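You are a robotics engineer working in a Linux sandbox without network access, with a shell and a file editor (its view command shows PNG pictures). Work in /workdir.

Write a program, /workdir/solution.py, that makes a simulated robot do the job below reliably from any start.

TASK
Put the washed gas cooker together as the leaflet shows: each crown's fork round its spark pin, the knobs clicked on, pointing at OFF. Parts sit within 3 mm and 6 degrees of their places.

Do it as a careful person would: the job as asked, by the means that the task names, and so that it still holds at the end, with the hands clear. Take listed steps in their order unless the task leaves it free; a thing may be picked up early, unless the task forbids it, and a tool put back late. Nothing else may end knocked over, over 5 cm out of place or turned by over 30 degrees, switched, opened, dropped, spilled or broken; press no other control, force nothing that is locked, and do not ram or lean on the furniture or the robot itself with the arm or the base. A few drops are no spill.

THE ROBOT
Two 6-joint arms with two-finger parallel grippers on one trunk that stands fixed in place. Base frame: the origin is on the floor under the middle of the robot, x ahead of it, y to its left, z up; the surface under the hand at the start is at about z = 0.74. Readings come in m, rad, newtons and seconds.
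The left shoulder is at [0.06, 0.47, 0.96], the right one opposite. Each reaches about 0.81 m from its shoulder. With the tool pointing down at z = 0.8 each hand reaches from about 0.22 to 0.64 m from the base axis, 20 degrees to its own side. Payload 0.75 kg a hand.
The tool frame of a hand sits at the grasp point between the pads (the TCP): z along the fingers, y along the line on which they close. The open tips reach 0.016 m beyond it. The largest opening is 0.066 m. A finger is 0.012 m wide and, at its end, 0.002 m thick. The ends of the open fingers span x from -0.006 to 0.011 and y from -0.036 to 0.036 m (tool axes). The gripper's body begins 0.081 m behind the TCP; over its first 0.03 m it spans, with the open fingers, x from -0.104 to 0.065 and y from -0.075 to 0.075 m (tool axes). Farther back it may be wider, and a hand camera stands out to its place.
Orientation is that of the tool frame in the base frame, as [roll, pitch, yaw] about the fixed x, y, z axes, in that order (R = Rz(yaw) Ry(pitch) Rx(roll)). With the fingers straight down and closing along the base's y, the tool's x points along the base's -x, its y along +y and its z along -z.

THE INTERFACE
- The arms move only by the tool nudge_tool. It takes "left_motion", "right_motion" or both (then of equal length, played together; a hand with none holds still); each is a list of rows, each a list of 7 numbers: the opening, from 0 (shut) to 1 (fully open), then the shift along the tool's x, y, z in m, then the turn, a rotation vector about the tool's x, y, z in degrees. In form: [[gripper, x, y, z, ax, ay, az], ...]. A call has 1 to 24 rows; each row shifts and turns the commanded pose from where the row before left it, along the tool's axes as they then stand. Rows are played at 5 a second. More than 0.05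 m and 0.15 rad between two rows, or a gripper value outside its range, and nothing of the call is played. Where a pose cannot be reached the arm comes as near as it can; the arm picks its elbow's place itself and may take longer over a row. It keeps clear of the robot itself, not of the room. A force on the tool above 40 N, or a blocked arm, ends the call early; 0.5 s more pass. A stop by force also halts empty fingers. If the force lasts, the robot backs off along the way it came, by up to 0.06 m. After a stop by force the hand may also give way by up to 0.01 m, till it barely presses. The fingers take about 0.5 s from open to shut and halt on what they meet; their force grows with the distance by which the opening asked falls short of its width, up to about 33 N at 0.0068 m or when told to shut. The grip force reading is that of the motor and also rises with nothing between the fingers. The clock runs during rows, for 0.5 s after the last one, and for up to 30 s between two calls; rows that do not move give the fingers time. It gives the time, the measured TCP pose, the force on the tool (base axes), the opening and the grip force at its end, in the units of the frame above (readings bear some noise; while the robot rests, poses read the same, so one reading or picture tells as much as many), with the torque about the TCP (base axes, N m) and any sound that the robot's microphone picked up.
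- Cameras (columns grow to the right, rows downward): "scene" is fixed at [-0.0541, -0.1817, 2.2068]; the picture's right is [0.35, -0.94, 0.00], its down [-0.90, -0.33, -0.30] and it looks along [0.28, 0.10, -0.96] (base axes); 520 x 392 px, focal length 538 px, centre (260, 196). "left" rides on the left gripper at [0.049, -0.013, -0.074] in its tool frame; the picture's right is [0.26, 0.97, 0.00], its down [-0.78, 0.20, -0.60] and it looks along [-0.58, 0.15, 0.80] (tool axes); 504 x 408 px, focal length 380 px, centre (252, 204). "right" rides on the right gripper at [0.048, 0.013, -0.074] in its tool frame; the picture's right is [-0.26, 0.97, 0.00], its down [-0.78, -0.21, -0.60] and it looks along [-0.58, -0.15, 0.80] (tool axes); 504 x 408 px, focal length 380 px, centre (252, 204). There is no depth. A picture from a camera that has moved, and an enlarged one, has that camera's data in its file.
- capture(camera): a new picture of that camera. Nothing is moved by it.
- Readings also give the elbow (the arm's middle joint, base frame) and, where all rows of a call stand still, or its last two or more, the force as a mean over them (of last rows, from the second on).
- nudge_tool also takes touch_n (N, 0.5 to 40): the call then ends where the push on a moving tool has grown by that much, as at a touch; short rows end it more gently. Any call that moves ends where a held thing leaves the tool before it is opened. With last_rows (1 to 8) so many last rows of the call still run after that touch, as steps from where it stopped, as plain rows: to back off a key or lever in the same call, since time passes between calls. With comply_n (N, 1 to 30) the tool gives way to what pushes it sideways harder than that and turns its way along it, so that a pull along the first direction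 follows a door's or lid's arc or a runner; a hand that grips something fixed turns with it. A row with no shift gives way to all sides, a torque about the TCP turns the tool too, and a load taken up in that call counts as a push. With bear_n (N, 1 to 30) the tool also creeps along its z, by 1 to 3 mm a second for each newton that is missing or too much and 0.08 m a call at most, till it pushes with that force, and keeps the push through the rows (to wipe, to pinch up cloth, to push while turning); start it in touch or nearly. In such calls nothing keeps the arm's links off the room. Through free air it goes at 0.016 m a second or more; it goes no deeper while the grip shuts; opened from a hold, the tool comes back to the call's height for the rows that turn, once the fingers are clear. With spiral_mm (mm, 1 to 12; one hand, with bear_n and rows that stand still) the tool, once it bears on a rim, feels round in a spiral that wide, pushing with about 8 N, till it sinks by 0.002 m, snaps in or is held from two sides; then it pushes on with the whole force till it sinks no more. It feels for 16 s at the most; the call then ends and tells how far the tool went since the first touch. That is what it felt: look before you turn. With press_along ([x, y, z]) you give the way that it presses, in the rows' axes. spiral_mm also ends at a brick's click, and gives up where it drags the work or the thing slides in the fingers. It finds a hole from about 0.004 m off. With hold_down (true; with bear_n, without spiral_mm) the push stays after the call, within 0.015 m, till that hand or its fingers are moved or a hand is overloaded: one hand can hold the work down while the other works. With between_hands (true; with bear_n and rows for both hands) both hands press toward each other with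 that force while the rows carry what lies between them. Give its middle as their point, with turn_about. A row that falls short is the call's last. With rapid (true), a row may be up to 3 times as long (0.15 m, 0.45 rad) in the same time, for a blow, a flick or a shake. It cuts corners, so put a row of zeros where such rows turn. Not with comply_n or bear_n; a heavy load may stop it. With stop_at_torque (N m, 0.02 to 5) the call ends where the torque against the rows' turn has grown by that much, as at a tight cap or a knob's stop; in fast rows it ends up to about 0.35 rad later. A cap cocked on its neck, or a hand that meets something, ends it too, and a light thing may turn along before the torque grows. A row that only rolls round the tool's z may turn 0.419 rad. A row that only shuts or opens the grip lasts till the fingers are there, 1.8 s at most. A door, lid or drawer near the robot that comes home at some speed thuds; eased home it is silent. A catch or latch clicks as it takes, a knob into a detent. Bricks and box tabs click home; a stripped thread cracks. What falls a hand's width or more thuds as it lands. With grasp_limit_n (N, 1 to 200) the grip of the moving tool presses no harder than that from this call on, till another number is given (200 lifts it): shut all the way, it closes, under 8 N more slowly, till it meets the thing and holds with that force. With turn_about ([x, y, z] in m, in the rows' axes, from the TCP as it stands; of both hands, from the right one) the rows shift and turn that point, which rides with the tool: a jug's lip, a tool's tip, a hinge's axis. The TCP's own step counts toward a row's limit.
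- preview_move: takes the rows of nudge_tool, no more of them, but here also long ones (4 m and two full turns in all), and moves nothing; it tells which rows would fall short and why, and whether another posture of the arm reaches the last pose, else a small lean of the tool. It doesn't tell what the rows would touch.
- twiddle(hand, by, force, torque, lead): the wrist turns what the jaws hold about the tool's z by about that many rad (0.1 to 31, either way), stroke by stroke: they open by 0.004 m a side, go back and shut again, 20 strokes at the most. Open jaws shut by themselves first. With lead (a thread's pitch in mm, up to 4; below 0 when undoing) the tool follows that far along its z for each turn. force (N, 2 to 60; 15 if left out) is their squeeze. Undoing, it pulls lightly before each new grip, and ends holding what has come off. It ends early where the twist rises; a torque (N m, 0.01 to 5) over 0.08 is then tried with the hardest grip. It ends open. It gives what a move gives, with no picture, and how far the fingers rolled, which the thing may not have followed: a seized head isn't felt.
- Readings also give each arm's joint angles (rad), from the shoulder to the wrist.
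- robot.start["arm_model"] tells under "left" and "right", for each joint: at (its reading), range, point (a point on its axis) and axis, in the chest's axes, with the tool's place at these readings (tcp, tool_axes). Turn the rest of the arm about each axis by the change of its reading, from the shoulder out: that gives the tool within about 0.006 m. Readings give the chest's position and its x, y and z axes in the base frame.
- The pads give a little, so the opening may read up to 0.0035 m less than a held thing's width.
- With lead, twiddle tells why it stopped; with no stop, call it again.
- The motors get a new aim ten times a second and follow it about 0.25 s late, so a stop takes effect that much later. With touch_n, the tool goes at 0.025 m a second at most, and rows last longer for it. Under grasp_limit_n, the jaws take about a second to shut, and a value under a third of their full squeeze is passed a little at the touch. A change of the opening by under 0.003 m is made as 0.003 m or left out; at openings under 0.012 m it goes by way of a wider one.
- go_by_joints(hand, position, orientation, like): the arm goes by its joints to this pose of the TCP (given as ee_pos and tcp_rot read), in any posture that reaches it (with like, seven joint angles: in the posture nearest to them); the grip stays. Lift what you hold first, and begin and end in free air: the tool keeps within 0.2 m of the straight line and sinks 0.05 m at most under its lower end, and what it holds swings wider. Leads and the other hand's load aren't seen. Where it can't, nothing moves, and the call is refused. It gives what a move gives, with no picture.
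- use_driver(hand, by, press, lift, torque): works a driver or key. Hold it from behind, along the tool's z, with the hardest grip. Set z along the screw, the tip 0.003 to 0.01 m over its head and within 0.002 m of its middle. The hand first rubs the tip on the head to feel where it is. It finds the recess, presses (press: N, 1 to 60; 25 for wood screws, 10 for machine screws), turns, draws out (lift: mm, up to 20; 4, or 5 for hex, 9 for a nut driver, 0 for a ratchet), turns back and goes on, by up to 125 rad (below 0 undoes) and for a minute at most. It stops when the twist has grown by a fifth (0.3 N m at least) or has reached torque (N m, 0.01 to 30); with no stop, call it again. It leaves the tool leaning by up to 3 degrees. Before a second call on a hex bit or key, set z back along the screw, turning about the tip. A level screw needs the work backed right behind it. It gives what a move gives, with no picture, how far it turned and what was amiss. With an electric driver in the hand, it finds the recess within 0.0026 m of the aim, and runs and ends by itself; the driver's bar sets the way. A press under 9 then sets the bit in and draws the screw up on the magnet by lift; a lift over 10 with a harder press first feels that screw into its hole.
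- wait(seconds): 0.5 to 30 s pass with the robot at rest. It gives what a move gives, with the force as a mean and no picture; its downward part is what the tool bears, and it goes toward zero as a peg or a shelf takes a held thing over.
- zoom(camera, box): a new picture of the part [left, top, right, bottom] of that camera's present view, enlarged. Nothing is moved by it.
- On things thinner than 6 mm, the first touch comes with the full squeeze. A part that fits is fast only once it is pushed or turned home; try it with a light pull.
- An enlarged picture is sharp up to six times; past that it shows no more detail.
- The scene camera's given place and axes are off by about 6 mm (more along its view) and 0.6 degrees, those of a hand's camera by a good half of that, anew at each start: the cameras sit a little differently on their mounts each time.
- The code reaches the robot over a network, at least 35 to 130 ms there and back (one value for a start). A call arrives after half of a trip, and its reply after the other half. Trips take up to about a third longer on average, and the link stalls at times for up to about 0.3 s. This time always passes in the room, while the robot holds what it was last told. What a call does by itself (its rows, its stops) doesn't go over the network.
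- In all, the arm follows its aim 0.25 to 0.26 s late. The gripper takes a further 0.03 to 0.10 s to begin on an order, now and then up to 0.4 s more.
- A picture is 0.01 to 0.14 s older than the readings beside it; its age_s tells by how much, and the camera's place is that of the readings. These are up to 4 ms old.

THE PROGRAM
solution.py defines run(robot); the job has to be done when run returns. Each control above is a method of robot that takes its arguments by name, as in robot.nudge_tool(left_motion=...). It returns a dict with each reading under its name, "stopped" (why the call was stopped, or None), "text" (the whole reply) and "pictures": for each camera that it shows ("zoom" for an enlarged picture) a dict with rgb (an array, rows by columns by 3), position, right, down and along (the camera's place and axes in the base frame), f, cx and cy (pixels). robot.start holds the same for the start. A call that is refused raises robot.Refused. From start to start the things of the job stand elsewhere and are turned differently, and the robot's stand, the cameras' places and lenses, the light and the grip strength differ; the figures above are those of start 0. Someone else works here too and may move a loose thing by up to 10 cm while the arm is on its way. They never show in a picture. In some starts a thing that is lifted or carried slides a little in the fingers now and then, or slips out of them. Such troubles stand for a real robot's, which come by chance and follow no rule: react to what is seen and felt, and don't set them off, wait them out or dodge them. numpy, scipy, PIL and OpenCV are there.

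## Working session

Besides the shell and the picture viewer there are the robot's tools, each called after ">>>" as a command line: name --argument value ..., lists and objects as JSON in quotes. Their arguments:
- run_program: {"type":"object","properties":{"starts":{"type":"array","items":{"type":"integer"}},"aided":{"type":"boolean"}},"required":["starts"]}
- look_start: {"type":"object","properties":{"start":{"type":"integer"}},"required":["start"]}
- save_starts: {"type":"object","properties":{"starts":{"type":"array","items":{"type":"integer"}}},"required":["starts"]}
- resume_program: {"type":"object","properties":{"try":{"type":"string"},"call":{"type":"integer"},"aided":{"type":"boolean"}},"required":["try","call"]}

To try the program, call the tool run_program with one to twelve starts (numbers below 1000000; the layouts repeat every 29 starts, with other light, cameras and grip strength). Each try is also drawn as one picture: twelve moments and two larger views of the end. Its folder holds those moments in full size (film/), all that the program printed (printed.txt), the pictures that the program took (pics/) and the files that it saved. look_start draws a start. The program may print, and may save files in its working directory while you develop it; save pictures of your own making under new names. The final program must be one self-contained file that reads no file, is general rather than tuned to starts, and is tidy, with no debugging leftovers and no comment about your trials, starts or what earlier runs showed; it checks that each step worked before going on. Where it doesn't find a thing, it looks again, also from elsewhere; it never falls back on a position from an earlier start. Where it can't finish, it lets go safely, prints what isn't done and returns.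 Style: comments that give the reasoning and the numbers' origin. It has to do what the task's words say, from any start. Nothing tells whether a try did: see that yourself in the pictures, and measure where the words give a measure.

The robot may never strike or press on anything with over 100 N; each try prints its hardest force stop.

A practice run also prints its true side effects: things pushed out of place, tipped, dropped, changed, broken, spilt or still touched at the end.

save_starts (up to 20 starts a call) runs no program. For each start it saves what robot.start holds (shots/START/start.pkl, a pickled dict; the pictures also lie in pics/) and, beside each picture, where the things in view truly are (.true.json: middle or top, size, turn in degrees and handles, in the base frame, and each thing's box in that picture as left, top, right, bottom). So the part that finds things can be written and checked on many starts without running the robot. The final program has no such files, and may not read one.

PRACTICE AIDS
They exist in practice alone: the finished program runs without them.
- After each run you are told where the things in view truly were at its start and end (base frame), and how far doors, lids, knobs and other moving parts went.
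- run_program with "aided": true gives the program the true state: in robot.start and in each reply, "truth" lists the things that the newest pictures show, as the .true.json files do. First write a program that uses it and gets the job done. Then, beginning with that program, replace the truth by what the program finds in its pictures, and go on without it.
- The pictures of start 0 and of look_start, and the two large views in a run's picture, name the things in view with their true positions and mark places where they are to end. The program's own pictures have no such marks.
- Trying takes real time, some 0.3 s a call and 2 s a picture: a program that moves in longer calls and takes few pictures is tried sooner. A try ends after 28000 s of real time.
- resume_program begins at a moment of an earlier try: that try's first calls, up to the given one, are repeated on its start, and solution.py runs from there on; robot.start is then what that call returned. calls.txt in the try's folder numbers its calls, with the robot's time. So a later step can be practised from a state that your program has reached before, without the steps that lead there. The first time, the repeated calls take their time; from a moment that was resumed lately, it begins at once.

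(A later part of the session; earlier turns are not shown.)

```bash
cd /workdir/dev; cat src/55_room.py src/30_things.py
```

```text
# ---------------------------------------------------------------- room to move

class Room:
    """How high things stand over each spot. The hand comes from above, so that is all it needs."""

    def __init__(self, calibration, parts):
        self.calibration, self.parts, self.sizes = calibration, parts, [None] * 3
        self.relief = np.zeros(MAP.shape[:2])
        self.bare = np.zeros(MAP.shape[:2])

    @property
    def cooker(self):
        return self.calibration.cooker

    @property
    def table(self):
        return self.cooker[2, 3] - COOKER_HEIGHT

    def seat(self, part):
        return self.cooker @ part.home

    def hide_parts(self, view, but=()):
        for part in self.parts:
            if part not in but and part.pose is not None:
                for hull in part.hulls:
                    view.hide(apply(part.pose, hull), 5)

    def on_cooker(self, places, margin=0.0):
        local = (places[..., :2] - self.cooker[:2, 3]) @ self.cooker[:2, :2]
        return ((local[..., 0] > COOKER_FRONT - margin) & (local[..., 0] < COOKER_BACK + margin)
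                & (abs(local[..., 1]) < COOKER_SIDE + margin))

    def floor(self, places, margin=0.0):
        return self.table + COOKER_HEIGHT * self.on_cooker(places, margin)

    @staticmethod
    def read(image, places):
        cells = np.round((places[..., :2] - MAP[0, 0]) / CELL).astype(int)
        return image[tuple(np.moveaxis(np.clip(cells, 0, np.array(image.shape) - 1), -1, 0))]

    def posts(self, without=None):
        """The cooker's fittings and the parts as upright cylinders: x, y, radius, top."""
        fittings = np.array([each for y in BURNERS for each in (
            (0, y, DISH_FOOT, DISH_HEIGHT), (0, y, SOCKET["large"], SOCKET_HEIGHT),
            (PIN_X["medium"], y, 7 * MM, PIN_HEIGHT), (STEM_X, y, STEM_RADIUS, STEM_HEIGHT))] + [INLET])
        fittings[:, [0, 1, 3]] = apply(self.cooker, fittings[:, [0, 1, 3]])
        return np.vstack([fittings] + [part.posts() for part in self.parts
                                       if part is not without and part.pose is not None])

    def headroom(self, points, margin, without=None):
        """By how much the lowest of the points (last axis but one) clears what stands within `margin` of it."""
        height = np.maximum(self.floor(points, margin), self.table + self.read(self.relief, points))
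        height = np.maximum(height, DECK_TOP * (points[..., 0] < DECK_FRONT + margin))
        low, high = points[..., :2].reshape(-1, 2).min(0), points[..., :2].reshape(-1, 2).max(0)
        for x, y, radius, top in self.posts(without):
            if np.all(low - radius - margin < (x, y)) and np.all((x, y) < high + radius + margin):
                near = np.hypot(points[..., 0] - x, points[..., 1] - y) < radius + margin
                height = np.maximum(height, top * near)
        return (points[..., 2] - height).min(-1)

    def spots(self, part, shoulders, goal):
        """A few flat, free places to set a part down at, on the bare table or on the cooker's
        top, handy for the arms at these shoulders and else near the goal."""
        places = MAP[::2, ::2].reshape(-1, 2)
        free = (self.on_cooker(places, -part.foot - 8 * MM)
                | ~self.on_cooker(places, part.radius + 25 * MM) & (self.read(self.bare, places) > part.radius + 20 * MM))
        free &= places[:, 0] > DECK_FRONT + part.radius + 25 * MM
        for x, y, radius, _ in self.posts(part):
            free &= np.hypot(*(places - (x, y)).T) > radius + part.radius + 14 * MM
        spots = np.c_[places, self.floor(places)][free]
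        # An upright hand works best at up to 0.5 m from its shoulder.
        far = np.max([np.hypot(*(spots - shoulder)[:, :2].T) for shoulder in shoulders], 0).clip(0.5)
        chosen = []
        for spot in spots[np.argsort(far + 0.1 * np.linalg.norm(spots - goal, axis=1))]:
            if all(norm(spot - other) > 50 * MM for other in chosen):
                chosen.append(spot)
                if len(chosen) == 6:
                    break
        return chosen


# ---------------------------------------------------------------- choosing grasps

HEADINGS = np.arange(72) * 5 * DEG
LEANS = np.r_[np.arange(0, 25, 5), np.arange(25, 51, 2.5)] * DEG
# Setting a part down and taking it anew is worth as much as a lean of 45 degrees.
RELAY_COST = 2.25
# What it costs to pass closer than this to something; the hand strays by a few millimetres.
MARGINS = ((12 * MM, 1.0), (8 * MM, 2.0), (5 * MM, 4.0), (2 * MM, np.inf))
Move = collections.namedtuple("Move", "cost arm grip grasp target")


def spun(table, yaw):
    """A table over headings in the room, read by headings about a part that has this yaw."""
    return np.roll(table, -int(round(yaw / HEADINGS[1])), 0)


class Hold:
    """One arm with one grip on one part. Its tables run over all headings and leans."""

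    def __init__(self, room, arm, part, grip):
        self.room, self.arm, self.part, self.grip = room, arm, part, grip
        self.grasps = np.array([[grip.pose(heading, lean) for lean in LEANS] for heading in HEADINGS])
        self.points, shut = (arm.hull(opening) @ self.grasps[..., :3, :3].swapaxes(-1, -2) + self.grasps[..., None, :3, 3]
                             for opening in (grip.opening, grip.width))
        # All but the fingers' ends keeps a margin below it too; heights are surer than places.
        self.sag = 0.6 * np.outer(arm.hull(grip.opening)[:, 2] < -10 * MM, UP)
        self.own = np.where(part.in_the_way(self.points) | part.in_the_way(shut), np.inf, grip.cost)
        if grip.headings:
            self.own[~np.isin(np.round(HEADINGS / DEG), grip.headings)] = np.inf

    def costs(self, place, seated=False):
        """How awkward it is to take or leave the part at a place."""
        costs = np.full(self.own.shape, np.inf)
        poses = level(place) @ self.grasps
        near = self.arm.stretch(poses) < STRETCH
        if near.any() and not (seated and self.grip.makeshift):
            # On a seat, the fingertips are meant to come close to the burner's own fittings.
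            minded = self.points[0, 0, :, 2] > (30 * MM if seated else 0)
            points, sag = (self.points[near] + place)[:, minded], self.sag[minded]
            costs[near] = sum(np.where(self.room.headroom(points - margin * sag, margin, self.part) > 0, 0, cost)
                              for margin, cost in MARGINS)
            for h, l in np.argwhere(np.isfinite(costs)):
                costs[h, l] += self.arm.strain(poses[h, l]) + (LEANS[l] / (30 * DEG)) ** 2
        if seated:
            # Within 2 cm of full stretch the hand moves in jerks, too coarse for a seat.
            costs += (LEANS / self.part.easy_lean) ** 4 + ((self.arm.stretch(poses) - 0.56).clip(0) / 0.01) ** 2
        return costs

    def best(self, here, yaw, there, place, yaws):
        """The cheapest move between two tables, over the yaws at which it may end. The part
        is carried level, so the lean stays the same and the heading turns with it."""
        taken = spun(here, yaw) + self.own
        totals = np.array([taken + spun(there, each) for each in yaws])
        k, h, l = np.unravel_index(totals.argmin(), totals.shape)
        return Move(totals[k, h, l], self.arm, self.grip, self.grasps[h, l], level(place, yaws[k]))


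def plan(room, arms, part):
    """The next move for a part, and whether it ends on the seat or only at a spot on the way."""
    holds = [Hold(room, arm, part, grip) for arm in arms for grip in part.grips]
    seat, yaw = room.seat(part)[:3, 3], yaw_of(part.pose)
    seat_yaws = yaw_of(room.cooker) + np.arange(0, 2 * np.pi - 1e-6, part.period or HEADINGS[1])
    # Its height is the least sure of its measures, and it cannot be lower than what it stands on.
    place = np.r_[part.pose[:2, 3], max(part.pose[2, 3], room.floor(part.pose[:3, 3]))]
    taking = [hold.costs(place) for hold in holds]
    seating = [hold.costs(seat, seated=True) for hold in holds]

    def cheapest(starts, start_yaw, ends, place, yaws):
        return min((hold.best(here, start_yaw, there, place, yaws) for hold, here, there in zip(holds, starts, ends)),
                   key=lambda move: move.cost)

    def handiest(tables):
        return holds[int(np.argmin([table.min() for table in tables]))].arm.shoulder

    best = direct = cheapest(taking, yaw, seating, seat, seat_yaws)
    if direct.cost > min((spun(here, yaw) + hold.own).min() for hold, here in zip(holds, taking)) + RELAY_COST:
        for spot in room.spots(part, (handiest(taking), handiest(seating)), seat):
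            there = [hold.costs(spot) for hold in holds]
            for turn in HEADINGS[::2] if part.period else [0.0]:
                first = cheapest(taking, yaw, there, spot, [turn] if part.period else HEADINGS)
                cost = first.cost + RELAY_COST + cheapest(there, turn, seating, seat, seat_yaws).cost + norm(spot - seat)
                if cost < best.cost:
                    best = first._replace(cost=cost)
    if not np.isfinite(best.cost):
        raise Trouble("no grasp reaches it")
    return best, best is direct


# ---------------------------------------------------------------- the things

# All sizes were measured in pictures from several sides.
FULL_OPENING = 66 * MM
# A finger: its inner face narrows to a 10 mm edge, 16.5 mm beyond the TCP.
TIP = np.array([2.9, 0, 16.5]) * MM
FINGER = np.array([[7.8, 0, 16.5], [-2.0, 0, 16.5], [-18.6, 4.5, -30],
                   [7.8, 2.1, 16.5], [17.2, 22.2, -30]]) * MM
FINGER_BLADE = np.vstack([FINGER, np.array([[-18.6, 22.2, -30], [17.2, 4.5, -30]]) * MM])
# The thick root of a finger, which hides much when the fingers are near each other.
FINGER_ROOT = np.array([[x, y, z] for x in (-24, 21) for y in (3, 27) for z in (-27, -60)]) * MM
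FINGER_SKIN = np.array([FINGER_BLADE[tip] + (FINGER_BLADE[root] - FINGER_BLADE[tip]) * back / 46.5
                        for tip, root in ((0, 6), (1, 2), (3, 4), (1, 5)) for back in (0, 3, 7, 12, 19, 27, 36, 46.5)])
# The fingers' rails, the box that sticks out opposite the camera, and the camera in its own frame.
HAND_BODY = np.array([(x, y, z) for xs, ys in (((-22, 22), range(-75, 76, 25)), ((-104, -80, -55), (-24, 0, 24)))
                      for x in xs for y in ys for z in (-81, -111)]) * MM
CAMERA_BOX = np.array(list(itertools.product((-9, 9), (-9, 9), (0, -12)))) * MM

# The cooker's frame lies on its top under the middle burner; x points from the
# knobs to the burners, which is also the way to OFF and to the spark pins.
COOKER_HEIGHT = 58 * MM
COOKER_FRONT, COOKER_BACK, COOKER_SIDE, COOKER_BEVEL = -130.7 * MM, 85 * MM, 250.5 * MM, 4 * MM
COOKER_BOX = np.array(list(itertools.product((COOKER_FRONT, COOKER_BACK), (-COOKER_SIDE, COOKER_SIDE), (-COOKER_HEIGHT, 0))))
BURNERS = (166.7 * MM, 0.0, -166.7 * MM)
DISH_FOOT, DISH_TOP, DISH_HEIGHT = 54.15 * MM, 50.5 * MM, 5.75 * MM
SOCKET_HEIGHT = 15.6 * MM
STEM_X, STEM_RADIUS, STEM_HEIGHT = -105.1 * MM, 2.9 * MM, 13 * MM
SIZES = ("small", "medium", "large")
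SOCKET = dict(zip(SIZES, np.array([15.7, 17.3, 18.8]) * MM))
BORE = dict(zip(SIZES, np.array([8.7, 10.25, 11.8]) * MM))
PIN_X = dict(zip(SIZES, np.array([27.2, 31.3, 35.4]) * MM))
PIN_HEIGHT = 29 * MM
# The gas inlet sticks out at the back: x, y, radius and top of a cylinder round it.
INLET = (95 * MM, 190 * MM, 15 * MM, -15 * MM)


def finger_points(points, opening):
    return [(points + [0, opening / 2, 0]) * [1, side, 1] for side in (1, -1)]


def finger_outline(opening):
    edges = []
    for near, far, root, outer, outer_root in finger_points(FINGER, opening):
        edges += [line(near + 0.1 * (far - near), far + 0.1 * (near - far), 10),
                  line(far + 0.03 * (root - far), far + 0.8 * (root - far), 24),
                  line(outer + 0.03 * (outer_root - outer), outer + 0.55 * (outer_root - outer), 24)]
    return lambda eye: joined(edges)


def socket_edges(y, size, eye):
    return [circle((0, y, SOCKET_HEIGHT), SOCKET[size], 36),
            circle((0, y, SOCKET_HEIGHT), BORE[size], 24),
            circle((0, y, DISH_HEIGHT), SOCKET[size], 36, eye, 0.25)]


def cooker_outline(sizes):
    """`sizes` names each burner's socket, or holds None where it is unknown or covered."""
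    def outline(eye):
        edges = []
        for y, size in zip(BURNERS, sizes):
            edges += [circle((0, y, 0), DISH_FOOT, 90, eye, 0.25, (DISH_FOOT - DISH_TOP) / DISH_HEIGHT),
                      circle((0, y, DISH_HEIGHT), DISH_TOP, 90),
                      circle((STEM_X, y, STEM_HEIGHT), STEM_RADIUS, 16)]
            edges += rod((STEM_X, y, 2 * MM), (STEM_X, y, STEM_HEIGHT - MM), STEM_RADIUS, 8, eye)
            edges += socket_edges(y, size, eye) if size else []
        # The top's rounded edges are sharp only where they stand against the table.
        b = COOKER_BEVEL
        corners = np.array([(COOKER_BACK - b, COOKER_SIDE - b, -b), (COOKER_BACK - b, b - COOKER_SIDE, -b),
                            (COOKER_FRONT + b, b - COOKER_SIDE, -b), (COOKER_FRONT + b, COOKER_SIDE - b, -b)])
        for start, end in zip(corners, np.roll(corners, -1, 0)):
            out = np.cross(UP, unit(end - start))
            if (eye - start) @ out < 0:
                sides = rod(start, end, b, int(norm(end - start) / (5 * MM)), eye)
                edges.append(max(sides, key=lambda side: side[0][0] @ out))
        return joined(edges)
    return outline
```

```bash
cd /workdir/dev; cat src/60_hand.py
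```

```text
# ---------------------------------------------------------------- taking and putting

# On its way the hand trails and cuts corners by up to 2 cm. Carrying no higher keeps a fall short.
CLEARANCE, BERTH = 35 * MM, 30 * MM
# From here in the grasp's frame the camera sees a part whole, beyond the fingertips.
VIEWPOINT = frame((10 * MM, 0, -55 * MM))
# How far a part may be from where it is expected: standing on a flat top, and lying anyhow.
STANDING = np.r_[5 * MM, 5 * MM, 2 * MM, 0.5 * DEG, 0.5 * DEG, 5 * DEG]
ANYHOW = np.r_[5 * MM, 5 * MM, 5 * MM, 8 * DEG, 8 * DEG, 8 * DEG]


class Hand(Arm):
    """An arm at work in the room. `part` is what it holds, and `held` that part's pose in the hand."""

    def __init__(self, robot, side):
        super().__init__(robot, side)
        self.room, self.part, self.held, self.parked = None, None, None, False
        self.opening, self.cooker = FULL_OPENING, None

    def travel(self, goal):
        """Take the hand to a pose: straight up, over what stands between, and straight down."""
        if self.parked:
            self.settle()
        points = self.hull(self.width)
        if self.part:
            points = np.vstack([points, apply(self.held, self.part.corners)])
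        poses = self.path(goal, 40 * MM)
        lifts = CLEARANCE - self.room.headroom(np.array([apply(pose, points) for pose in poses]), BERTH, self.part)
        # The arm trails by more than a row, so it rises two rows early and sinks two rows late.
        over = [shifted(pose, UP * max(0, *lifts[max(0, k - 2):k + 3])) for k, pose in enumerate(poses)]
        self.parked = False
        self.follow(over[:1] * 2 + over + over[-1:] * 2 + [goal])

    def park(self):
        if not self.parked:
            self.travel(self.actual(self.forward(PARKED)))
            self.parked = True

    def overlook(self, aim, distance, turn=0.0, lean=0.0):
        """A pose from which the camera shows a place, leaning as much more as the arm needs; or None."""
        heading = np.arctan2(*(aim - self.shoulder)[1::-1]) + self.sign * turn
        for more in np.arange(0, 45, 5) * DEG:
            axes = hand_axes(heading, lean + more)
            pose = frame(aim - axes @ (-0.3 * distance, 0, distance - 30 * MM), axes)
            if np.isfinite(self.strain(pose)) and self.room.headroom(apply(pose, self.hull(FULL_OPENING)), BERTH) > 30 * MM:
                return pose
        return None

    def find_cooker(self):
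        """Look for the cooker from so high that the middle of the table is in one picture."""
        self.travel(self.overlook(np.array([0.4, -self.sign * 0.1, self.room.table]), 0.45))
        keep('scout', self.look())  #DBG
        return cooker_in(self.look())

    def go_to_view(self, grasp):
        pose = grasp @ VIEWPOINT
        short = 20 * MM - self.room.headroom(apply(pose, self.hull(self.opening)), 12 * MM)
        self.travel(shifted(pose, UP * max(0, short)))

    def find(self, part, reach):
        """Measure a part that lies within `reach` of where it is thought to be."""
        view = self.look()
        standing, tilted = (part.locate(view, guess, reach, spread) for guess, spread in (
            (level(part.pose[:3, 3], yaw_of(part.pose)), STANDING), (part.pose, ANYHOW)))
        # With its tilt left free a model always fits a little better.
        found = tilted if tilted.hits > 1.2 * standing.hits else standing
        note('find' if found is standing else 'findT', part, found, part.pose, view)  #DBG
        if found.share < part.plain:
            raise Trouble("it is not where it was")
        turn = yaw_of(part.pose) + part.turn_from(part.pose, found.pose) - yaw_of(found.pose)
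        part.pose, part.measured = found.pose @ level(yaw=turn), True

    def take(self, part, move):
        """Close on a part that has just been measured, and lift it a little."""
        grasp = level(part.pose[:3, 3], yaw_of(part.pose)) @ move.grasp
        for height in (35 * MM, 20 * MM):
            self.steer(shifted(grasp, UP * height))
        short = self.descend(TIP, apply(grasp, TIP), 0.0, 1.5 * MM)
        say('  at grasp', T6(inv(grasp) @ self.pose), 'tip', (apply(self.pose, TIP) - apply(grasp, TIP)) / MM)  #DBG
        if short > 4 * MM:
            raise Trouble("a finger came down on something")
        # Closing centres it and sets it square to the pads; shift and swing along them remain.
        off = to_twist(frame(-TIP) @ inv(self.pose) @ part.pose @ move.grasp @ frame(TIP)) * (1, 0, 1, 0, 1, 0)
        self.set_grip(0)
        say('  width', round(self.width / MM, 1), move.grip.width / MM)  #DBG
        # The pads give by up to 3.5 mm.
        if not move.grip.width - 3.7 * MM < self.width < move.grip.width + 3 * MM:
            raise Trouble("the fingers did not close on it")
        self.part, self.held = part, frame(TIP) @ from_twist(off) @ frame(-TIP) @ inv(move.grasp)
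        self.rise()
        self.look_at_load()

    def rise(self):
        self.follow([shifted(self.pose, UP * height) for height in np.arange(3, 34, 10) * MM])

    def look_at_load(self):
        """Measure the part in the fingers. Returns the view, with that part masked out."""
        part, view = self.part, self.look()
        camera, view.camera = view.camera, self.mount
        # It may have slid or swung between the pads.
        guesses = [frame(TIP + (x, 0, z), rot_y(swing)) @ frame(-TIP) @ self.held for swing in np.arange(-24, 25, 4) * DEG
                   for x in np.arange(-8, 8.1) * MM for z in np.arange(-10, 10.1, 2) * MM]
        play = np.r_[2 * MM, part.askew * 40 * MM, 2 * MM, part.askew, 3 * DEG, part.askew]
        stayed, *slid = (view.fit(part.outline, start, spread_at(frame(-TIP) @ start, play)) for start in (
            self.held, *(guesses[k] for k in np.argsort(-view.match(part.outline, guesses, 2.0))[:3])))
        # Some pose always fits a little better by chance, so the farther it is, the better it has to fit.
        found = max(stayed, *slid, key=lambda fit: fit.hits / (1 + (fit is not stayed) * (
            0.1 + 0.6 * norm(to_twist(inv(self.held) @ fit.pose)[3:]))))
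        note('held', part, found, self.held, view)  #DBG
        if found.share < 0.7 * part.plain:
            raise Trouble("it is not seen in the fingers")
        self.held = found.pose
        for hull in part.hulls:
            view.hide(apply(self.held, hull))
        view.camera = camera
        return view

    def sight_cooker(self, view, without):
        """If the cooker shows in a view, note its pose as this arm has to reckon it just now."""
        self.room.hide_parts(view, [without])
        found = self.room.calibration.update(self, view, cooker_outline(self.room.sizes))
        cooker = self.actual(view.reading) @ self.mount @ inv(view.camera) @ self.room.cooker
        note('cooker', None, Fit(self.room.cooker, 0, found.hits, found.share), cooker, view, cooker_outline(self.room.sizes))  #DBG
        if found.good:
            self.cooker = cooker

    def bring(self, target, height):
        """Hold the part level, `height` over a pose."""
        self.steer(shifted(target, UP * height) @ inv(self.held), self.held[:3, 3])

    def let_go(self):
        """Open, and draw back to where the part can be seen."""
        if self.part:
            self.part.pose, self.part = self.pose @ self.held, None
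        grasp = self.pose
        self.settle()
        self.set_grip(self.opening)
        say('  opened', (self.pose - grasp)[:3, 3] / MM)  #DBG
        self.rise()
        self.go_to_view(grasp)

    def set_down(self, target):
        self.travel(shifted(target, UP * 40 * MM) @ inv(self.held))
        self.bring(target, 20 * MM)
        if self.descend(self.held[:3, 3], target[:3, 3], -3 * MM, 4 * MM) > 10 * MM:
            raise Trouble("it cannot be set down here")
        self.let_go()

    def empty(self):
        """After trouble: put down what is still in the fingers, and get clear."""
        def cost(target):
            pose = target @ inv(self.held)
            return self.strain(pose) + 5 * (self.room.headroom(apply(pose, hull), 8 * MM, self.part) < 0)

        hull = self.hull(self.opening)
        spots = self.room.spots(self.part, [self.shoulder], self.pose[:3, 3]) if self.part else []
        while spots and self.part and self.width > 2 * MM:
            target = min((level(spots[0], yaw) for yaw in HEADINGS), key=cost)
            spots = spots[1:]
            if np.isfinite(cost(target)):
                with contextlib.suppress(Trouble):
                    return self.set_down(target)
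        if not self.parked:
            self.let_go()

    def seat(self, move):
        """Put the part on its seat, guided by the cooker as it shows round the part, and check it."""
        part, self.cooker = self.part, self.room.cooker
        home = part.home @ level(yaw=yaw_of(move.target) - yaw_of(self.cooker))
        self.travel(shifted(move.target, UP * (part.sink + 35 * MM)) @ inv(self.held) @ frame((-part.peek, 0, 0)))
        for attempt in range(2):
            self.sight_cooker(self.look_at_load(), part)
            if self.stretch(self.cooker @ home @ inv(self.held)) > STRETCH:
                raise Trouble("it has swung in the fingers too far to reach its seat")
            for height in (22 * MM, 14 * MM):
                self.bring(self.cooker @ home, part.sink + height)
            self.descend(self.held[:3, 3], apply(self.cooker @ home, UP * part.sink), 9 * MM, 2 * MM)
            self.sight_cooker(self.look_at_load(), part)
            say('  hover', T6(inv(self.cooker @ home) @ self.pose @ self.held))  #DBG
            if norm(to_twist(inv(self.cooker @ home) @ self.pose @ self.held)[3:]) > 3 * DEG:
                self.bring(self.cooker @ home, part.sink + 12 * MM)
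            self.heard = ""
            if self.insert(self.cooker @ home):
                break
            self.rise()
        else:
            raise Trouble("it does not go into its seat")
        if isinstance(part, Knob):
            part.clicked = self.click()
        say('  end', T6(inv(self.cooker @ home) @ self.pose @ self.held))  #DBG
        self.let_go()
        self.check(part)

    def insert(self, target):
        """Let the part down to its target. Returns whether it has found the way in."""
        def off():
            return (self.pose @ self.held - target)[:3, 3]

        # Places and heights are good to 2 or 3 mm.
        part, mouth = self.part, apply(target, UP * self.part.sink)
        self.descend(self.held[:3, 3], mouth, 2 * MM, 0.7 * MM)
        say('  mouth', T6(inv(target) @ self.pose @ self.held))  #DBG
        if norm(off()[:2]) > 6 * MM:
            return False
        if isinstance(part, Support):
            # It finds its own way down the dish's slope.
            self.descend(self.held[:3, 3], mouth, -part.sink, 2 * MM)
            return True
        # The others have under 1 mm of play. They feel for it in growing circles,
        # with the command kept 7 mm (some 7 N) below them.
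        commanded = self.pose[2, 3]
        for turn in range(9):
            down = max(0, commanded - self.pose[2, 3] + 7 * MM)
            self.stir(self.held[:3, 3], (3 + turn) * MM, down)
            commanded -= down
            say('    stir', T6(inv(target) @ self.pose @ self.held), self.force)  #DBG
            if turn in (3, 6) and off()[2] > 0.6 * part.sink:
                # It may have slid in the fingers, and be in already.
                self.look_at_load()
            if off()[2] < 0.6 * part.sink:
                break
        else:
            return False
        for step in range(4):
            if off()[2] > 2 * MM and self.force[2] < 9:
                self.move([shifted(self.command, -UP * min(off()[2], 4 * MM))])
                say('    sink', T6(inv(target) @ self.pose @ self.held), self.force)  #DBG
        return max(norm(off()[:2]), off()[2]) < 5.6 * MM

    def click(self):
        """Press ever harder until a snap is heard. Such a fit takes up to 25 N, and friction adds to the reading."""
        self.settle()
        for step in range(14):
            if "snap" not in self.heard and norm(self.force) < 34:
                self.push(self.held[:3, 3], 4.0)
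                say('  press', self.force, (self.pose @ self.held)[:3, 3] / MM, self.heard)  #DBG
        self.settle()
        return "snap" in self.heard

    def check(self, part):
        """Measure a part against the cooker, and note whether it sits on its seat."""
        view, seat = self.look(), self.room.seat(part)
        seat = seat @ level(yaw=yaw_of(part.pose) - yaw_of(seat) - part.turn_from(seat, part.pose))
        found = max(view.fit(part.outline, seat, ANYHOW), part.locate(view, part.pose, 4 * MM, ANYHOW),
                    key=lambda fit: fit.hits)
        note('check', part, found, part.pose, view)  #DBG
        part.seated = False
        if found.share > part.plain:
            part.pose, in_view = found.pose, inv(view.camera) @ found.pose
            self.sight_cooker(view, None)
            part.pose = view.camera @ in_view
            part.seated = part.sits_on(self.room.seat(part))
```

```bash
cd /workdir/dev; cat src/70_job.py
```

```text
# ---------------------------------------------------------------- the job

# Views of the cooker that tell an arm's errors apart: how far to the arm's own side of the
# cooker's middle, from how far, and the hand's turn and lean in degrees.
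CALIBRATION_VIEWS = ((0.12, 0.2, 0, -10), (0.15, 0.14, 0, 0), (0.15, 0.14, -80, 0),
                     (0.15, 0.14, 80, 0), (0.0, 0.14, 0, 20), (0.08, 0.12, -30, 0))
# A hand's camera takes in some 25 by 15 cm from 22 cm away.
SEARCH_PLACES = [np.array(place) for place in itertools.product((0.25, 0.39, 0.53, 0.67), np.arange(-0.6, 0.61, 0.2))]
# Three parts take up to a dozen moves and looks; the rest is for trouble.
MOVES_PER_STEP, TROUBLES_PER_PART = 40, 8


class Job:
    def __init__(self, robot):
        self.hands = [Hand(robot, side) for side in ("left", "right")]
        self.mishaps = (Trouble, robot.Refused)
        self.scene, self.calibration = Scene(robot), Calibration(self.hands)
        self.parts = ([kind(size) for kind in (Crown, Cap) for size in SIZES]
                      + [kind() for kind in (Support, Knob) for _ in BURNERS])
        self.room = Room(self.calibration, self.parts)
        for hand in self.hands:
            hand.room = self.room

    def park(self, but=None):
        for hand in self.hands:
            if hand is not but:
                hand.park()

    def calibration_views(self, hand):
        self.park(but=hand)
        views = []
        for aside, distance, turn, lean in CALIBRATION_VIEWS:
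            aim = apply(self.room.cooker, (-30 * MM, 0, 0))
            aim[1] = np.clip(aim[1] - hand.sign * aside, -0.3, 0.3)
            pose = hand.overlook(aim, distance, turn * DEG, lean * DEG)
            if pose is not None:
                hand.travel(pose)
                views.append(hand.picture())
        mounts = [find_mount(hand, view) for view in views]
        say('  mounts', [(round(m.share, 2), (m.pose[:3, 3] / MM).round(1).tolist()) for m in mounts])  #DBG
        hand.mount = max(mounts, key=lambda fit: fit.hits).pose
        return [hand.prepared(view) for view in views]

    def calibrate(self, scout):
        """Find the cooker with `scout`, the fixed camera or a hand, and calibrate all three by it."""
        for hand in self.hands:
            hand.settle()
        self.park()
        self.calibration.restart(scout.find_cooker())
        self.park()
        self.scene.map(self.room)
        views = [(hand, k, view) for hand in self.hands for k, view in enumerate(self.calibration_views(hand))]
        for hand, k, view in views:
            self.calibration.update(hand, view, cooker_outline(self.room.sizes), wide=k < 4)
        # Each burner has the socket whose rims fit best, and no two are alike.
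        hits = np.array([[sum(view.fit(lambda eye: joined(socket_edges(y, size, eye)), self.room.cooker,
                                       [0.5 * MM] * 3 + [1e-4] * 3, reaches=(3, 2, 2)).hits for _, _, view in views)
                          for size in SIZES] for y in BURNERS])
        order = max(itertools.permutations(range(3)), key=lambda order: hits[range(3), order].sum())
        self.room.sizes = [SIZES[k] for k in order]
        # A second pass starts near the answer, and has the sockets to go by.
        self.calibration.forget()
        fits = [self.calibration.update(hand, view, cooker_outline(self.room.sizes)) for hand, _, view in views]
        say('  sizes', self.room.sizes, hits.round().tolist(), [round(f.share, 2) for f in fits])  #DBG
        if sum(fit.good for fit in fits) <= len(fits) / 2:
            raise Trouble("the hands do not see the cooker where it seemed to be")
        self.calibration.anchor()
        self.park()
        self.scene.align(self.room)

    def survey(self):
        """With the fixed camera, see which parts have left their places, and look for those."""
        self.park()
        candidates = self.scene.map(self.room)

        def is_at(part, place, is_ring):
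            return part.pose is not None and isinstance(part, Support) == is_ring and norm(part.pose[:2, 3] - place) < 25 * MM

        for part in self.parts:
            if part.pose is not None and not self.room.on_cooker(part.pose[:3, 3]):
                if not any(is_at(part, *candidate) for candidate in candidates):
                    part.lose()
        for place, is_ring in candidates:
            missing = [part for part in self.parts if part.pose is None and isinstance(part, Support) == is_ring]
            if missing and not any(is_at(part, place, is_ring) for part in self.parts):
                guess = level((*place, self.room.floor(place)))
                view = self.scene.zoom(guess, 85 * MM)
                keep('zoom', view, guess)  #DBG
                self.identify(view, guess, missing, STANDING * (1, 1, 0.2, 0.2, 0.2, 1))

    def identify(self, view, guess, missing, spread):
        """If one of the missing parts shows near a guessed pose, enter it there."""
        free = view.free.copy()
        if not self.room.on_cooker(guess[:3, 3]):
            view.hide(apply(self.room.cooker, COOKER_BOX))
        fits = {part: part.locate(view, guess, 12 * MM, spread) for part in {part.name: part for part in missing}.values()}
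        say('  blob', guess[:2, 3] / MM, [(p.name[0] + p.name[-3:], round(f.share, 2), round(f.merit)) for p, f in fits.items()])  #DBG
        part = max(fits, key=lambda part: fits[part].merit)
        if fits[part].merit > 10:
            part.pose = fits[part].pose
            note('seen', part, fits[part], guess, view)  #DBG
        view.free, view.fields = free, {}

    def visit(self, place, distance, turn=0.0):
        """Bring the nearer hand's camera over a place. Returns that hand, or None if it cannot get there."""
        aim = np.r_[place, self.room.floor(place)]
        hand = min(self.hands, key=lambda hand: norm(aim - hand.shoulder))
        pose = hand.overlook(aim, distance, turn)
        if pose is None:
            return None
        self.park(but=hand)
        hand.grip, hand.opening = 1.0, FULL_OPENING
        hand.travel(pose)
        return hand

    def search(self, part):
        """Look for a part with the hands' cameras, first where it was last seen."""
        last = part.last_seen[:2] if part.last_seen is not None else self.room.cooker[:2, 3]
        for place in [last] + sorted(SEARCH_PLACES, key=lambda place: norm(place - last)):
            hand = self.visit(place, 0.18)
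            if hand is None:
                continue
            view = hand.look()
            self.room.hide_parts(view)
            keep('search', view, part.name)  #DBG
            for guess in likely_poses(view, part, self.room):
                self.identify(view, guess, [each for each in self.parts if each.pose is None and each is not part] + [part], ANYHOW)
                if part.pose is not None:
                    return
        raise Trouble("it was not found")

    def assign(self, part):
        """Crowns and caps go by size. Supports and knobs go where they have least far to go."""
        def home(y):
            return level((STEM_X * isinstance(part, Knob), y, part.rise))

        def cost(each, y):
            far = norm((self.room.cooker @ home(y) - each.pose)[:2, 3]) if each.pose is not None else 1.0
            return far ** 2 - (far < each.radius + 10 * MM)

        if part.size:
            part.home = home(BURNERS[self.room.sizes.index(part.size)])
        else:
            parts = [each for each in self.parts if each.name == part.name]
            order = min(itertools.permutations(BURNERS), key=lambda order: sum(map(cost, parts, order)))
            part.home = home(order[parts.index(part)])
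        if isinstance(part, Cap):
            crown = next(each for each in self.parts if isinstance(each, Crown) and each.size == part.size)
            part.home[:2, 3] = apply(inv(self.room.cooker), crown.pose[:3, 3])[:2]

    def advance(self, part):
        """Take a part one move nearer to its seat."""
        if part.pose is None:
            self.search(part)
        self.assign(part)
        move, final = plan(self.room, self.hands, part)
        hand, grip = move.arm, move.grip
        say(part.name, hand.side, 'final' if final else 'relay', f'cost {move.cost:.1f} lean {np.arccos(-move.grasp[2, 2]) / DEG:.0f} grip {part.grips.index(move.grip)} t={hand.reply["time"]:.0f}')  #DBG
        self.park(but=hand)
        hand.grip, hand.opening = grip.opening / FULL_OPENING, grip.opening
        expected, aimed, measured = part.pose, part.pose @ move.grasp, part.measured
        hand.go_to_view(aimed)
        hand.find(part, 20 * MM)
        # A plan made on a rough sighting is made anew; if it turns out much otherwise, so is the view.
        if not measured or norm((part.pose - expected)[:2, 3]) > 10 * MM or abs(part.turn_from(expected, part.pose)) > 8 * DEG:
            move, final = plan(self.room, self.hands, part)
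            change = to_twist(inv(aimed) @ part.pose @ move.grasp)
            say('  anew', move.arm.side, final, f'cost {move.cost:.1f} lean {np.arccos(-move.grasp[2, 2]) / DEG:.0f}', norm(change[3:]) / DEG)  #DBG
            if move.arm is not hand or move.grip is not grip or norm(change[:3]) > 12 * MM or norm(change[3:]) > 16 * DEG:
                return
        hand.take(part, move)
        if not final:
            hand.set_down(move.target)
            hand.find(part, 12 * MM)
            return
        hand.seat(move)
        if not part.seated:
            self.confirm(part)

    def confirm(self, part):
        """Look at a part on its seat again. Only what looks amiss from two sides is taken up anew."""
        for turn in (0.0, -50 * DEG):
            hand = self.visit(self.room.seat(part)[:2, 3], 0.14, turn)
            if hand:
                hand.check(part)
            if part.seated:
                break

    def recover(self, part):
        """Free the hands, and look afresh for the part that gave trouble."""
        for hand in self.hands:
            hand.empty()
        self.park()
        part.lose()
        # A second trouble may come from the fixed camera's mistake.
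        if part.troubles % 2:
            self.survey()

    def step(self, parts):
        """Seat some parts, then confirm each, as a later move may have knocked it. Returns whether they all sit."""
        def urgency(part):
            return (1, part.pose[1, 3]) if part.seated else (0, part.troubles // 3)

        sure, troubled = [], None
        for _ in range(MOVES_PER_STEP):
            waiting = [part for part in parts if part not in sure and part.troubles < TROUBLES_PER_PART]
            if not waiting:
                break
            part = troubled or min(waiting, key=urgency)
            try:
                if troubled:
                    self.recover(part)
                    troubled = None
                elif part.seated:
                    self.confirm(part)
                    sure += [part] if part.seated else []
                else:
                    sure = []
                    self.advance(part)
            except self.mishaps as trouble:
                print(f"{part.name}: {trouble}")
                say('TROUBLE', part.name, trouble)  #DBG
                troubled = part
                part.troubles += 1
        return len(sure) == len(parts)

    def finish(self):
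        """Leave the hands empty and clear, and tell what is not done."""
        for attempt in range(3):
            with contextlib.suppress(*self.mishaps):
                for hand in self.hands:
                    hand.empty()
                self.park()
                break
        for part in self.parts:
            if not part.seated:
                print(f"Not done: a {part.name} is not on its seat.")

    def run(self):
        for scout in (self.scene, *self.hands, self.scene):
            try:
                self.calibrate(scout)
                self.survey()
            except self.mishaps as trouble:
                print(trouble)
                continue
            # The leaflet's four steps, and a last look at all that the caps do not cover.
            all(self.step(self.parts[first:last]) for first, last in ((0, 3), (3, 6), (6, 9), (9, 12), (3, 12)))
            break
        self.finish()


def run(robot):
    Job(robot).run()
```

```bash
cd /workdir/dev; cat src/32_parts.py src/50_survey.py; cat build.sh
```

```text
class Grip:
    """A way to take a part; sizes are given in mm. The fingers close on `width`, with
    their tips `height` over its foot and `back` from its axis. Leaning, their edge
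    dips at its rear end, so they go up and ahead by `lift` times the lean's sine.
    A grip with a `cost` is the less sure one; a `makeshift` is good for fetching but not for seating."""

    def __init__(self, width, height, lift=0.0, back=0.0, headings=None, cost=0.0, makeshift=False):
        self.width, self.height, self.lift, self.back = np.array([width, height, lift, back]) * MM
        self.opening = min(FULL_OPENING, self.width + 18 * MM)
        self.headings, self.cost, self.makeshift = headings, cost, makeshift

    def pose(self, heading, lean):
        """The hand's pose in the part's frame."""
        axes, lift = hand_axes(heading, lean), self.lift * np.sin(lean)
        return frame(rot_z(heading) @ (lift - self.back, 0, self.height + lift) - axes @ TIP, axes)


class Part:
    """A loose part. Its frame lies at the middle of its foot, with x along the fork
    or the knob's mark. The first `round_solids` of its solids look alike at any yaw.

    period     the yaw after which it repeats itself, 0 if it is round
    rise       the height of its foot over the cooker's top when it is seated
    sink       how far it goes down from first meeting its seat until it is home
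    foot       the radius that it stands on
    easy_lean  the hand's lean up to which it is seated without trouble
    plain      the share of its outline that must fit for it to count as seen
    askew      how far it may sit rolled or turned between the pads
    peek       how far beyond its seat it is first held, for the camera to see that seat
    slack      the yaw from its seat that is accepted: 6 degrees less the measuring error
    """
    size, period, round_solids, easy_lean = None, 2 * np.pi, 1, 30 * DEG
    plain, askew, peek, slack = 0.4, 3 * DEG, 0.0, 4.5 * DEG

    def __init__(self):
        self.pose, self.last_seen, self.home = None, None, None
        self.measured, self.seated, self.troubles = False, False, 0
        self.outline = solid_outline(self.solids)
        self.hulls = [hull for solid in self.solids for hull in solid.hulls()]
        self.corners = np.vstack(self.hulls)
        self.radius, self.height = np.hypot(*self.corners[:, :2].T).max(), self.corners[:, 2].max()
        self.name = f"{self.size} {self.kind}" if self.size else self.kind

    def lose(self):
        if self.pose is not None:
            self.last_seen, self.pose, self.measured, self.seated = self.pose[:3, 3], None, False, False

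    def posts(self):
        """Upright cylinders (x, y, radius, top) that enclose the part."""
        return np.array([[*self.pose[:2, 3], self.radius, apply(self.pose, self.corners)[:, 2].max()]])

    def in_the_way(self, points):
        """Whether points of the hand (last axis but one) would meet the part where they should not."""
        return np.zeros(points.shape[:-2], bool)

    def locate(self, view, guess, reach, spread):
        """Find the part, at any yaw, within `reach` of a guessed pose."""
        scale = view.scale(guess)
        blur = max(1.0, round(0.7 * MM * scale))
        centred = solid_outline(self.solids[:self.round_solids])
        guesses = grid(guess, reach, blur / scale)
        pose = guesses[view.match(centred, guesses, blur).argmax()]
        pose = view.fit(centred, pose, spread, reaches=(4, 3, 2)).pose
        if self.period:
            keys = solid_outline(self.solids[self.round_solids:], self.solids[:self.round_solids])
            turned = [pose @ level(yaw=yaw) for yaw in np.arange(0, self.period, 3 * DEG)]
            # A few points of a mostly hidden fork match well by chance, so their number counts too.
            pose = max(turned, key=lambda each: view.match(keys, [each], blur)[0]
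                       * np.sqrt(len(keys(apply(inv(each), view.camera[:3, 3]))[0])))
        return view.fit(self.outline, self.right_way_round(view, pose), spread)

    def right_way_round(self, view, pose):
        return pose

    def sits_on(self, seat):
        """Once down, a part is held within 1 mm; caught on a rim it is 4 mm aside or up, or tilts by 7 degrees or more."""
        off = inv(seat) @ self.pose
        say('  OFF SEAT', T6(off)[:5], self.turn_from(seat, self.pose) / DEG)  #DBG
        return (norm(off[:2, 3]) < 2.7 * MM and abs(off[2, 3]) < 3.5 * MM and tilt_of(off) < 4.5 * DEG
                and abs(self.turn_from(seat, self.pose)) < self.slack)

    def turn_from(self, a, b):
        """The least yaw that takes the part from one pose to looking as in another."""
        return wrap(yaw_of(b) - yaw_of(a), self.period) if self.period else 0.0


class Crown(Part):
    kind, round_solids = "crown", 2
    # Round the pin the fork has under 6 degrees of play; beside it, it would be over 15 off.
    slack = 9 * DEG
    # Its 9 mm spigot goes into the socket.
    sink, rise = 9 * MM, 7.6 * MM

    def __init__(self, size):
        radius, hole = {"small": (21, 5.8), "medium": (25, 7.3), "large": (29, 8.8)}[size]
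        self.size, self.foot = size, BORE[size]
        self.solids = [Drum(radius - 0.45, 14, 21, radius - 8.2, crease=True), Drum(radius, 9, 14, hole, crease=True),
                       Block((radius - 1, 4.2, 9), (radius + 11, 7.2, 14), 0.5, step=1.2),
                       Block((radius - 1, -7.2, 9), (radius + 11, -4.2, 14), 0.5, step=1.2)]
        # Along its whole wall, which leaves room to slide; or else higher up, at worst just over the fork.
        self.grips = [Grip(2 * radius, 6, lift=3), Grip(2 * radius, 11, cost=1),
                      Grip(2 * radius, 15.5, lift=5, cost=4, makeshift=True)]
        super().__init__()

    def posts(self):
        body, fork = self.solids[1].radius, apply(self.pose, (self.radius - 6 * MM, 0, 14 * MM))
        return np.array([[*self.pose[:2, 3], body, super().posts()[0, 3]], [*fork[:2], 9.5 * MM, fork[2]]])

    def in_the_way(self, points):
        x, y, z = np.moveaxis(points, -1, 0)
        return ((x > 0) & (x < self.radius + 2 * MM) & (abs(y) < 8.5 * MM) & (z < 15 * MM)).any(-1)


class Cap(Part):
    kind, period = "cap", 0
    # Its spigot goes into the recess in the crown's top.
    sink, rise = 7.5 * MM, 21.1 * MM

    def __init__(self, size):
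        radius = {"small": 21.5, "medium": 25.5, "large": 29.5}[size]
        self.size, self.foot = size, (radius - 9.5) * MM
        self.solids, self.grips = [Drum(radius, 6.5, 11, bevel=0.7)], [Grip(2 * radius, 3.5, lift=2.5)]
        super().__init__()


class Support(Part):
    kind, period, foot, easy_lean, askew = "pot support", np.pi / 2, 60 * MM, 25 * DEG, 0.5 * DEG
    # Its ring goes round the dish, with the prongs on the diagonals as in the leaflet.
    sink, rise = DISH_HEIGHT, 1 * MM
    solids = [Drum(59.6, 0, 11, 54.8, 0.3, crease=True),
              *(Block(low, (64, 2.25, 45), 1.1, yaw * DEG, 3.7, crease=True) for yaw in (45, 135, 225, 315)
                for low in ((55.5, -2.25, 1), (34.2, -2.25, 39)))]
    # By the inner end of the nearest prong, as close to its middle as can be.
    grips = [Grip(4.5, 32, back=42, headings=(45, 135, 225, 315))]


class Knob(Part):
    kind, foot, easy_lean, peek = "knob", 16 * MM, 15 * DEG, 18 * MM
    sink, rise = 13 * MM, 2.5 * MM
    solids = [Drum(16, 0, 12, bevel=0.7, crease=True), Block((-15.2, -5.7, 12), (15.2, 5.7, 25.5), 2.3, step=1.5),
              Block((2.3, -1.25, 25.5), (13.4, 1.25, 25.9), step=1.0)]
    # By its ridge, just over the disc, which then bears the push onto the stem; or else by the disc.
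    grips = [Grip(11.4, 14, lift=3, headings=(0, 180)), Grip(32, 3.5, lift=2.5, cost=0.5, makeshift=True)]
    clicked = False

    def sits_on(self, seat):
        """A knob that has clicked is on its stem, so it only has to be still there and point at OFF."""
        say('  OFF SEAT', T6(inv(seat) @ self.pose))  #DBG
        return self.clicked and norm((self.pose - seat)[:3, 3]) < 8 * MM and abs(self.turn_from(seat, self.pose)) < self.slack

    def right_way_round(self, view, pose):
        mark = line((4 * MM, 0, 26 * MM), (12 * MM, 0, 26 * MM), 9)[0]
        return max((pose, pose @ level(yaw=np.pi)), key=lambda each: view.brightness(apply(each, mark)))


# ---------------------------------------------------------------- the fixed camera

# The table is at "about 0.74"; the cooker, once found, gives the exact height.
TABLE_GUESS = 0.74
# A map of all that the arms can reach.
CELL = 4 * MM
MAP = np.dstack(np.meshgrid(np.arange(0.05, 0.95, CELL), np.arange(-0.9, 0.9, CELL), indexing="ij"))


def disc(radius):
    steps = np.arange(-int(radius / CELL), int(radius / CELL) + 1) * CELL
    return (np.hypot(*np.meshgrid(steps, steps)) <= radius).astype(np.uint8)


def mean_over(image, outer, inner=0.0):
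    """The mean of a map over a disc or ring round each cell."""
    steps = np.arange(-int(outer / CELL) - 1, int(outer / CELL) + 2) * CELL
    r = np.hypot(*np.meshgrid(steps, steps))
    kernel = np.clip((outer - r) / CELL + 0.5, 0, 1) * (np.clip((r - inner) / CELL + 0.5, 0, 1) if inner else 1)
    return cv2.filter2D(image.astype(np.float32), -1, kernel / kernel.sum())


def fit_cooker(view, guesses):
    """The best fit of the cooker near some guesses; its stems and edges tell which side is its front."""
    found = max((view.fit(cooker_outline(["medium"] * 3), guess @ level(yaw=turn),
                          [5 * MM, 5 * MM, 0.2 * MM, 0.02 * DEG, 0.02 * DEG, 2 * DEG])
                 for guess in guesses for turn in (0, np.pi)), key=lambda fit: fit.hits)
    say('  cooker fit', found.hits, found.share, T6(found.pose))  #DBG
    if found.share < 0.25:
        raise Trouble("the cooker was not found")
    return level(found.pose[:3, 3], yaw_of(found.pose))


def cooker_in(view):
    """Find the cooker anywhere in a view from well above, by its row of three dishes."""
    poses = np.tile(level((0, 0, TABLE_GUESS + COOKER_HEIGHT)), (MAP[..., 0].size, 1, 1))
    poses[:, :2, 3] = MAP.reshape(-1, 2)
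    rims = circle((0, 0, DISH_HEIGHT / 2), (DISH_FOOT + DISH_TOP) / 2, 48)
    blur = max(1.0, round(2.5 * MM * view.f / (view.camera[2, 3] - TABLE_GUESS)))
    dishes = view.match(lambda eye: rims, poses, blur).reshape(MAP.shape[:2])
    best, yaws = np.zeros_like(dishes), np.zeros_like(dishes)
    for yaw in np.arange(0, np.pi, DEG):
        step = rot_z(yaw)[:2, 1] * BURNERS[0] / CELL
        row = sum(np.roll(dishes, np.round(k * step).astype(int), (0, 1)) for k in (-1, 0, 1))
        best, yaws = np.maximum(best, row), np.where(row > best, yaw, yaws)
    # Pot supports pass for dishes, so the whole outline decides among the likeliest rows.
    peaks = (best * (best == cv2.dilate(best, disc(20 * MM)))).ravel()
    return fit_cooker(view, [poses[cell] @ level(yaw=yaws.flat[cell]) for cell in np.argsort(-peaks)[:8]])


class Scene:
    """The fixed camera. `error` takes its stated pose to the calibrated one."""

    def __init__(self, robot):
        self.robot, self.error, self.last, self.first = robot, frame(), None, None

    def look(self):
        self.last = View(self.robot.capture(camera="scene")["pictures"]["scene"])
        self.last.camera = self.error @ self.last.given
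        return self.last

    def zoom(self, pose, reach):
        """An enlarged picture of what lies within `reach` of a place."""
        middle = self.last.project(apply(inv(self.error @ self.last.given), pose[:3, 3]))
        half, size = reach * self.last.scale(pose), self.last.rgb.shape[1::-1]
        box = np.r_[np.maximum(middle - half, 0), np.minimum(middle + half, size)]
        view = View(self.robot.zoom(camera="scene", box=box.tolist())["pictures"]["zoom"])
        view.camera = self.error @ view.given
        return view

    def find_cooker(self):
        rough = cooker_in(self.look())
        return fit_cooker(self.zoom(rough, COOKER_SIDE + 20 * MM), [rough])

    def align(self, room):
        """Put the camera's pose right by the cooker; it is given to 1.5 cm and 0.6 degrees."""
        view, outline = self.zoom(room.cooker, COOKER_SIDE + 40 * MM), cooker_outline(room.sizes)
        guesses = grid(room.cooker, 30 * MM, MM)
        found = view.fit(outline, guesses[view.match(outline, guesses, 2.0).argmax()],
                         [5 * MM, 5 * MM, 15 * MM] + [0.6 * DEG] * 3)
        note('align', None, found, room.cooker, view, outline)  #DBG
        if found.share > 0.3:
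            self.error = room.cooker @ inv(found.pose) @ self.error

    def map(self, room):
        """Enter the bare table and what stands behind it in the room's maps. Returns places where parts may be."""
        view = self.look()
        self.first = self.first or view
        pixels = view.pixels(np.dstack([MAP, room.floor(MAP) + 10 * MM]))
        colours, seen = view.sample(view.rgb, pixels), view.sample(view.free, pixels) > 0
        view.hide(apply(room.cooker, COOKER_BOX), 1)
        cooker = seen & (view.sample(view.free, pixels) == 0)
        table = np.median(colours[room.on_cooker(MAP, 0.15) & seen & ~cooker], 0)
        # The cooker is compared with how it looked while bare.
        usual = np.where(cooker[..., None], view.sample(self.first.rgb, pixels), table)
        strange = np.maximum(strangeness(colours, usual), ~seen)
        # No part is wider than 7 cm but for the supports' thin rings.
        foreign = cv2.morphologyEx(np.uint8(strange > 0.5), cv2.MORPH_OPEN, disc(36 * MM))
        foreign = cv2.dilate(foreign & ~cooker, disc(12 * MM))
        room.bare = CELL * cv2.distanceTransform(1 - foreign, cv2.DIST_L2, 3)
        # The leaflet leans back at 70 degrees; whatever else lies beyond the bare table is taken for the same.
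        room.relief = np.minimum(np.tan(70 * DEG) * CELL * np.cumsum(foreign * (MAP[..., 0] > room.cooker[0, 3] + 0.1), 0), 0.3)
        keep('map', strange, foreign, room.relief, ~cooker | room.on_cooker(MAP))  #DBG
        return [each for each in blobs(strange, ~cooker | room.on_cooker(MAP)) if not room.read(foreign, each[0])]


def strangeness(colours, usual):
    """0 where a colour is the usual one, or that in shadow; 1 where it is plainly another."""
    ratio = np.log((colours + 4.0) / (usual + 4.0))
    grey = ratio.mean(-1)
    hue = np.linalg.norm(ratio - grey[..., None], axis=-1)
    return np.clip(np.maximum(hue / 0.15 - 0.6, abs(grey) / 0.4 - 1.2), 0, 1)


def blobs(strange, shown):
    """Cells of a map round which something of a part's size stands out, the plainest first."""
    def mean(outer, inner=0.0):
        return mean_over(strange * shown, outer, inner) / np.maximum(mean_over(shown, outer, inner), 0.4)

    discs = [mean(r) - mean(r + 14 * MM, r + 5 * MM) for r in np.arange(15, 31, 5) * MM]
    rings = mean(61 * MM, 53 * MM) - mean(48 * MM, 38 * MM)
    found = []
    for score, is_ring in ((np.max(discs, 0), False), (rings, True)):
        peaks = (score == cv2.dilate(score, disc(28 * MM))) & (score > 0.2)
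        found += [(score[tuple(cell)], MAP[tuple(cell)], is_ring) for cell in np.argwhere(peaks)]
    return [each[1:] for each in sorted(found, key=lambda each: -each[0])]


def likely_poses(view, part, room):
    """The three places in a view at which edges run most like the part's round outline."""
    pixels = np.argwhere(view.free[::3, ::3])[:, ::-1] * 3.0
    places = np.vstack([view.on_plane(pixels, height) for height in (room.table, room.cooker[2, 3])])
    places = places[(abs(places[:, 2] - room.floor(places)) < MM) & (np.linalg.norm(places - view.camera[:3, 3], axis=1) < 0.45)]
    poses = np.tile(np.eye(4), (len(places), 1, 1))
    poses[:, :3, 3] = places
    scores = view.match(solid_outline(part.solids[:part.round_solids]), poses, 2.0) if len(poses) else []
    for _ in range(3 * (len(poses) > 0)):
        yield poses[scores.argmax()]
        scores[np.linalg.norm(places - places[scores.argmax()], axis=1) < 20 * MM] = -1


#!/bin/bash
cd /workdir
if [ "$1" = final ]; then cat dev/src/*.py | grep -v '#DBG$' > solution.py; else cat dev/src/*.py dev/dbg.py "$@" > solution.py; fi
python -m py_compile solution.py && wc -l solution.py
```

```bash
cd /workdir/dev; ./build.sh; cp -r src src_031
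```

```text
1825 solution.py
```

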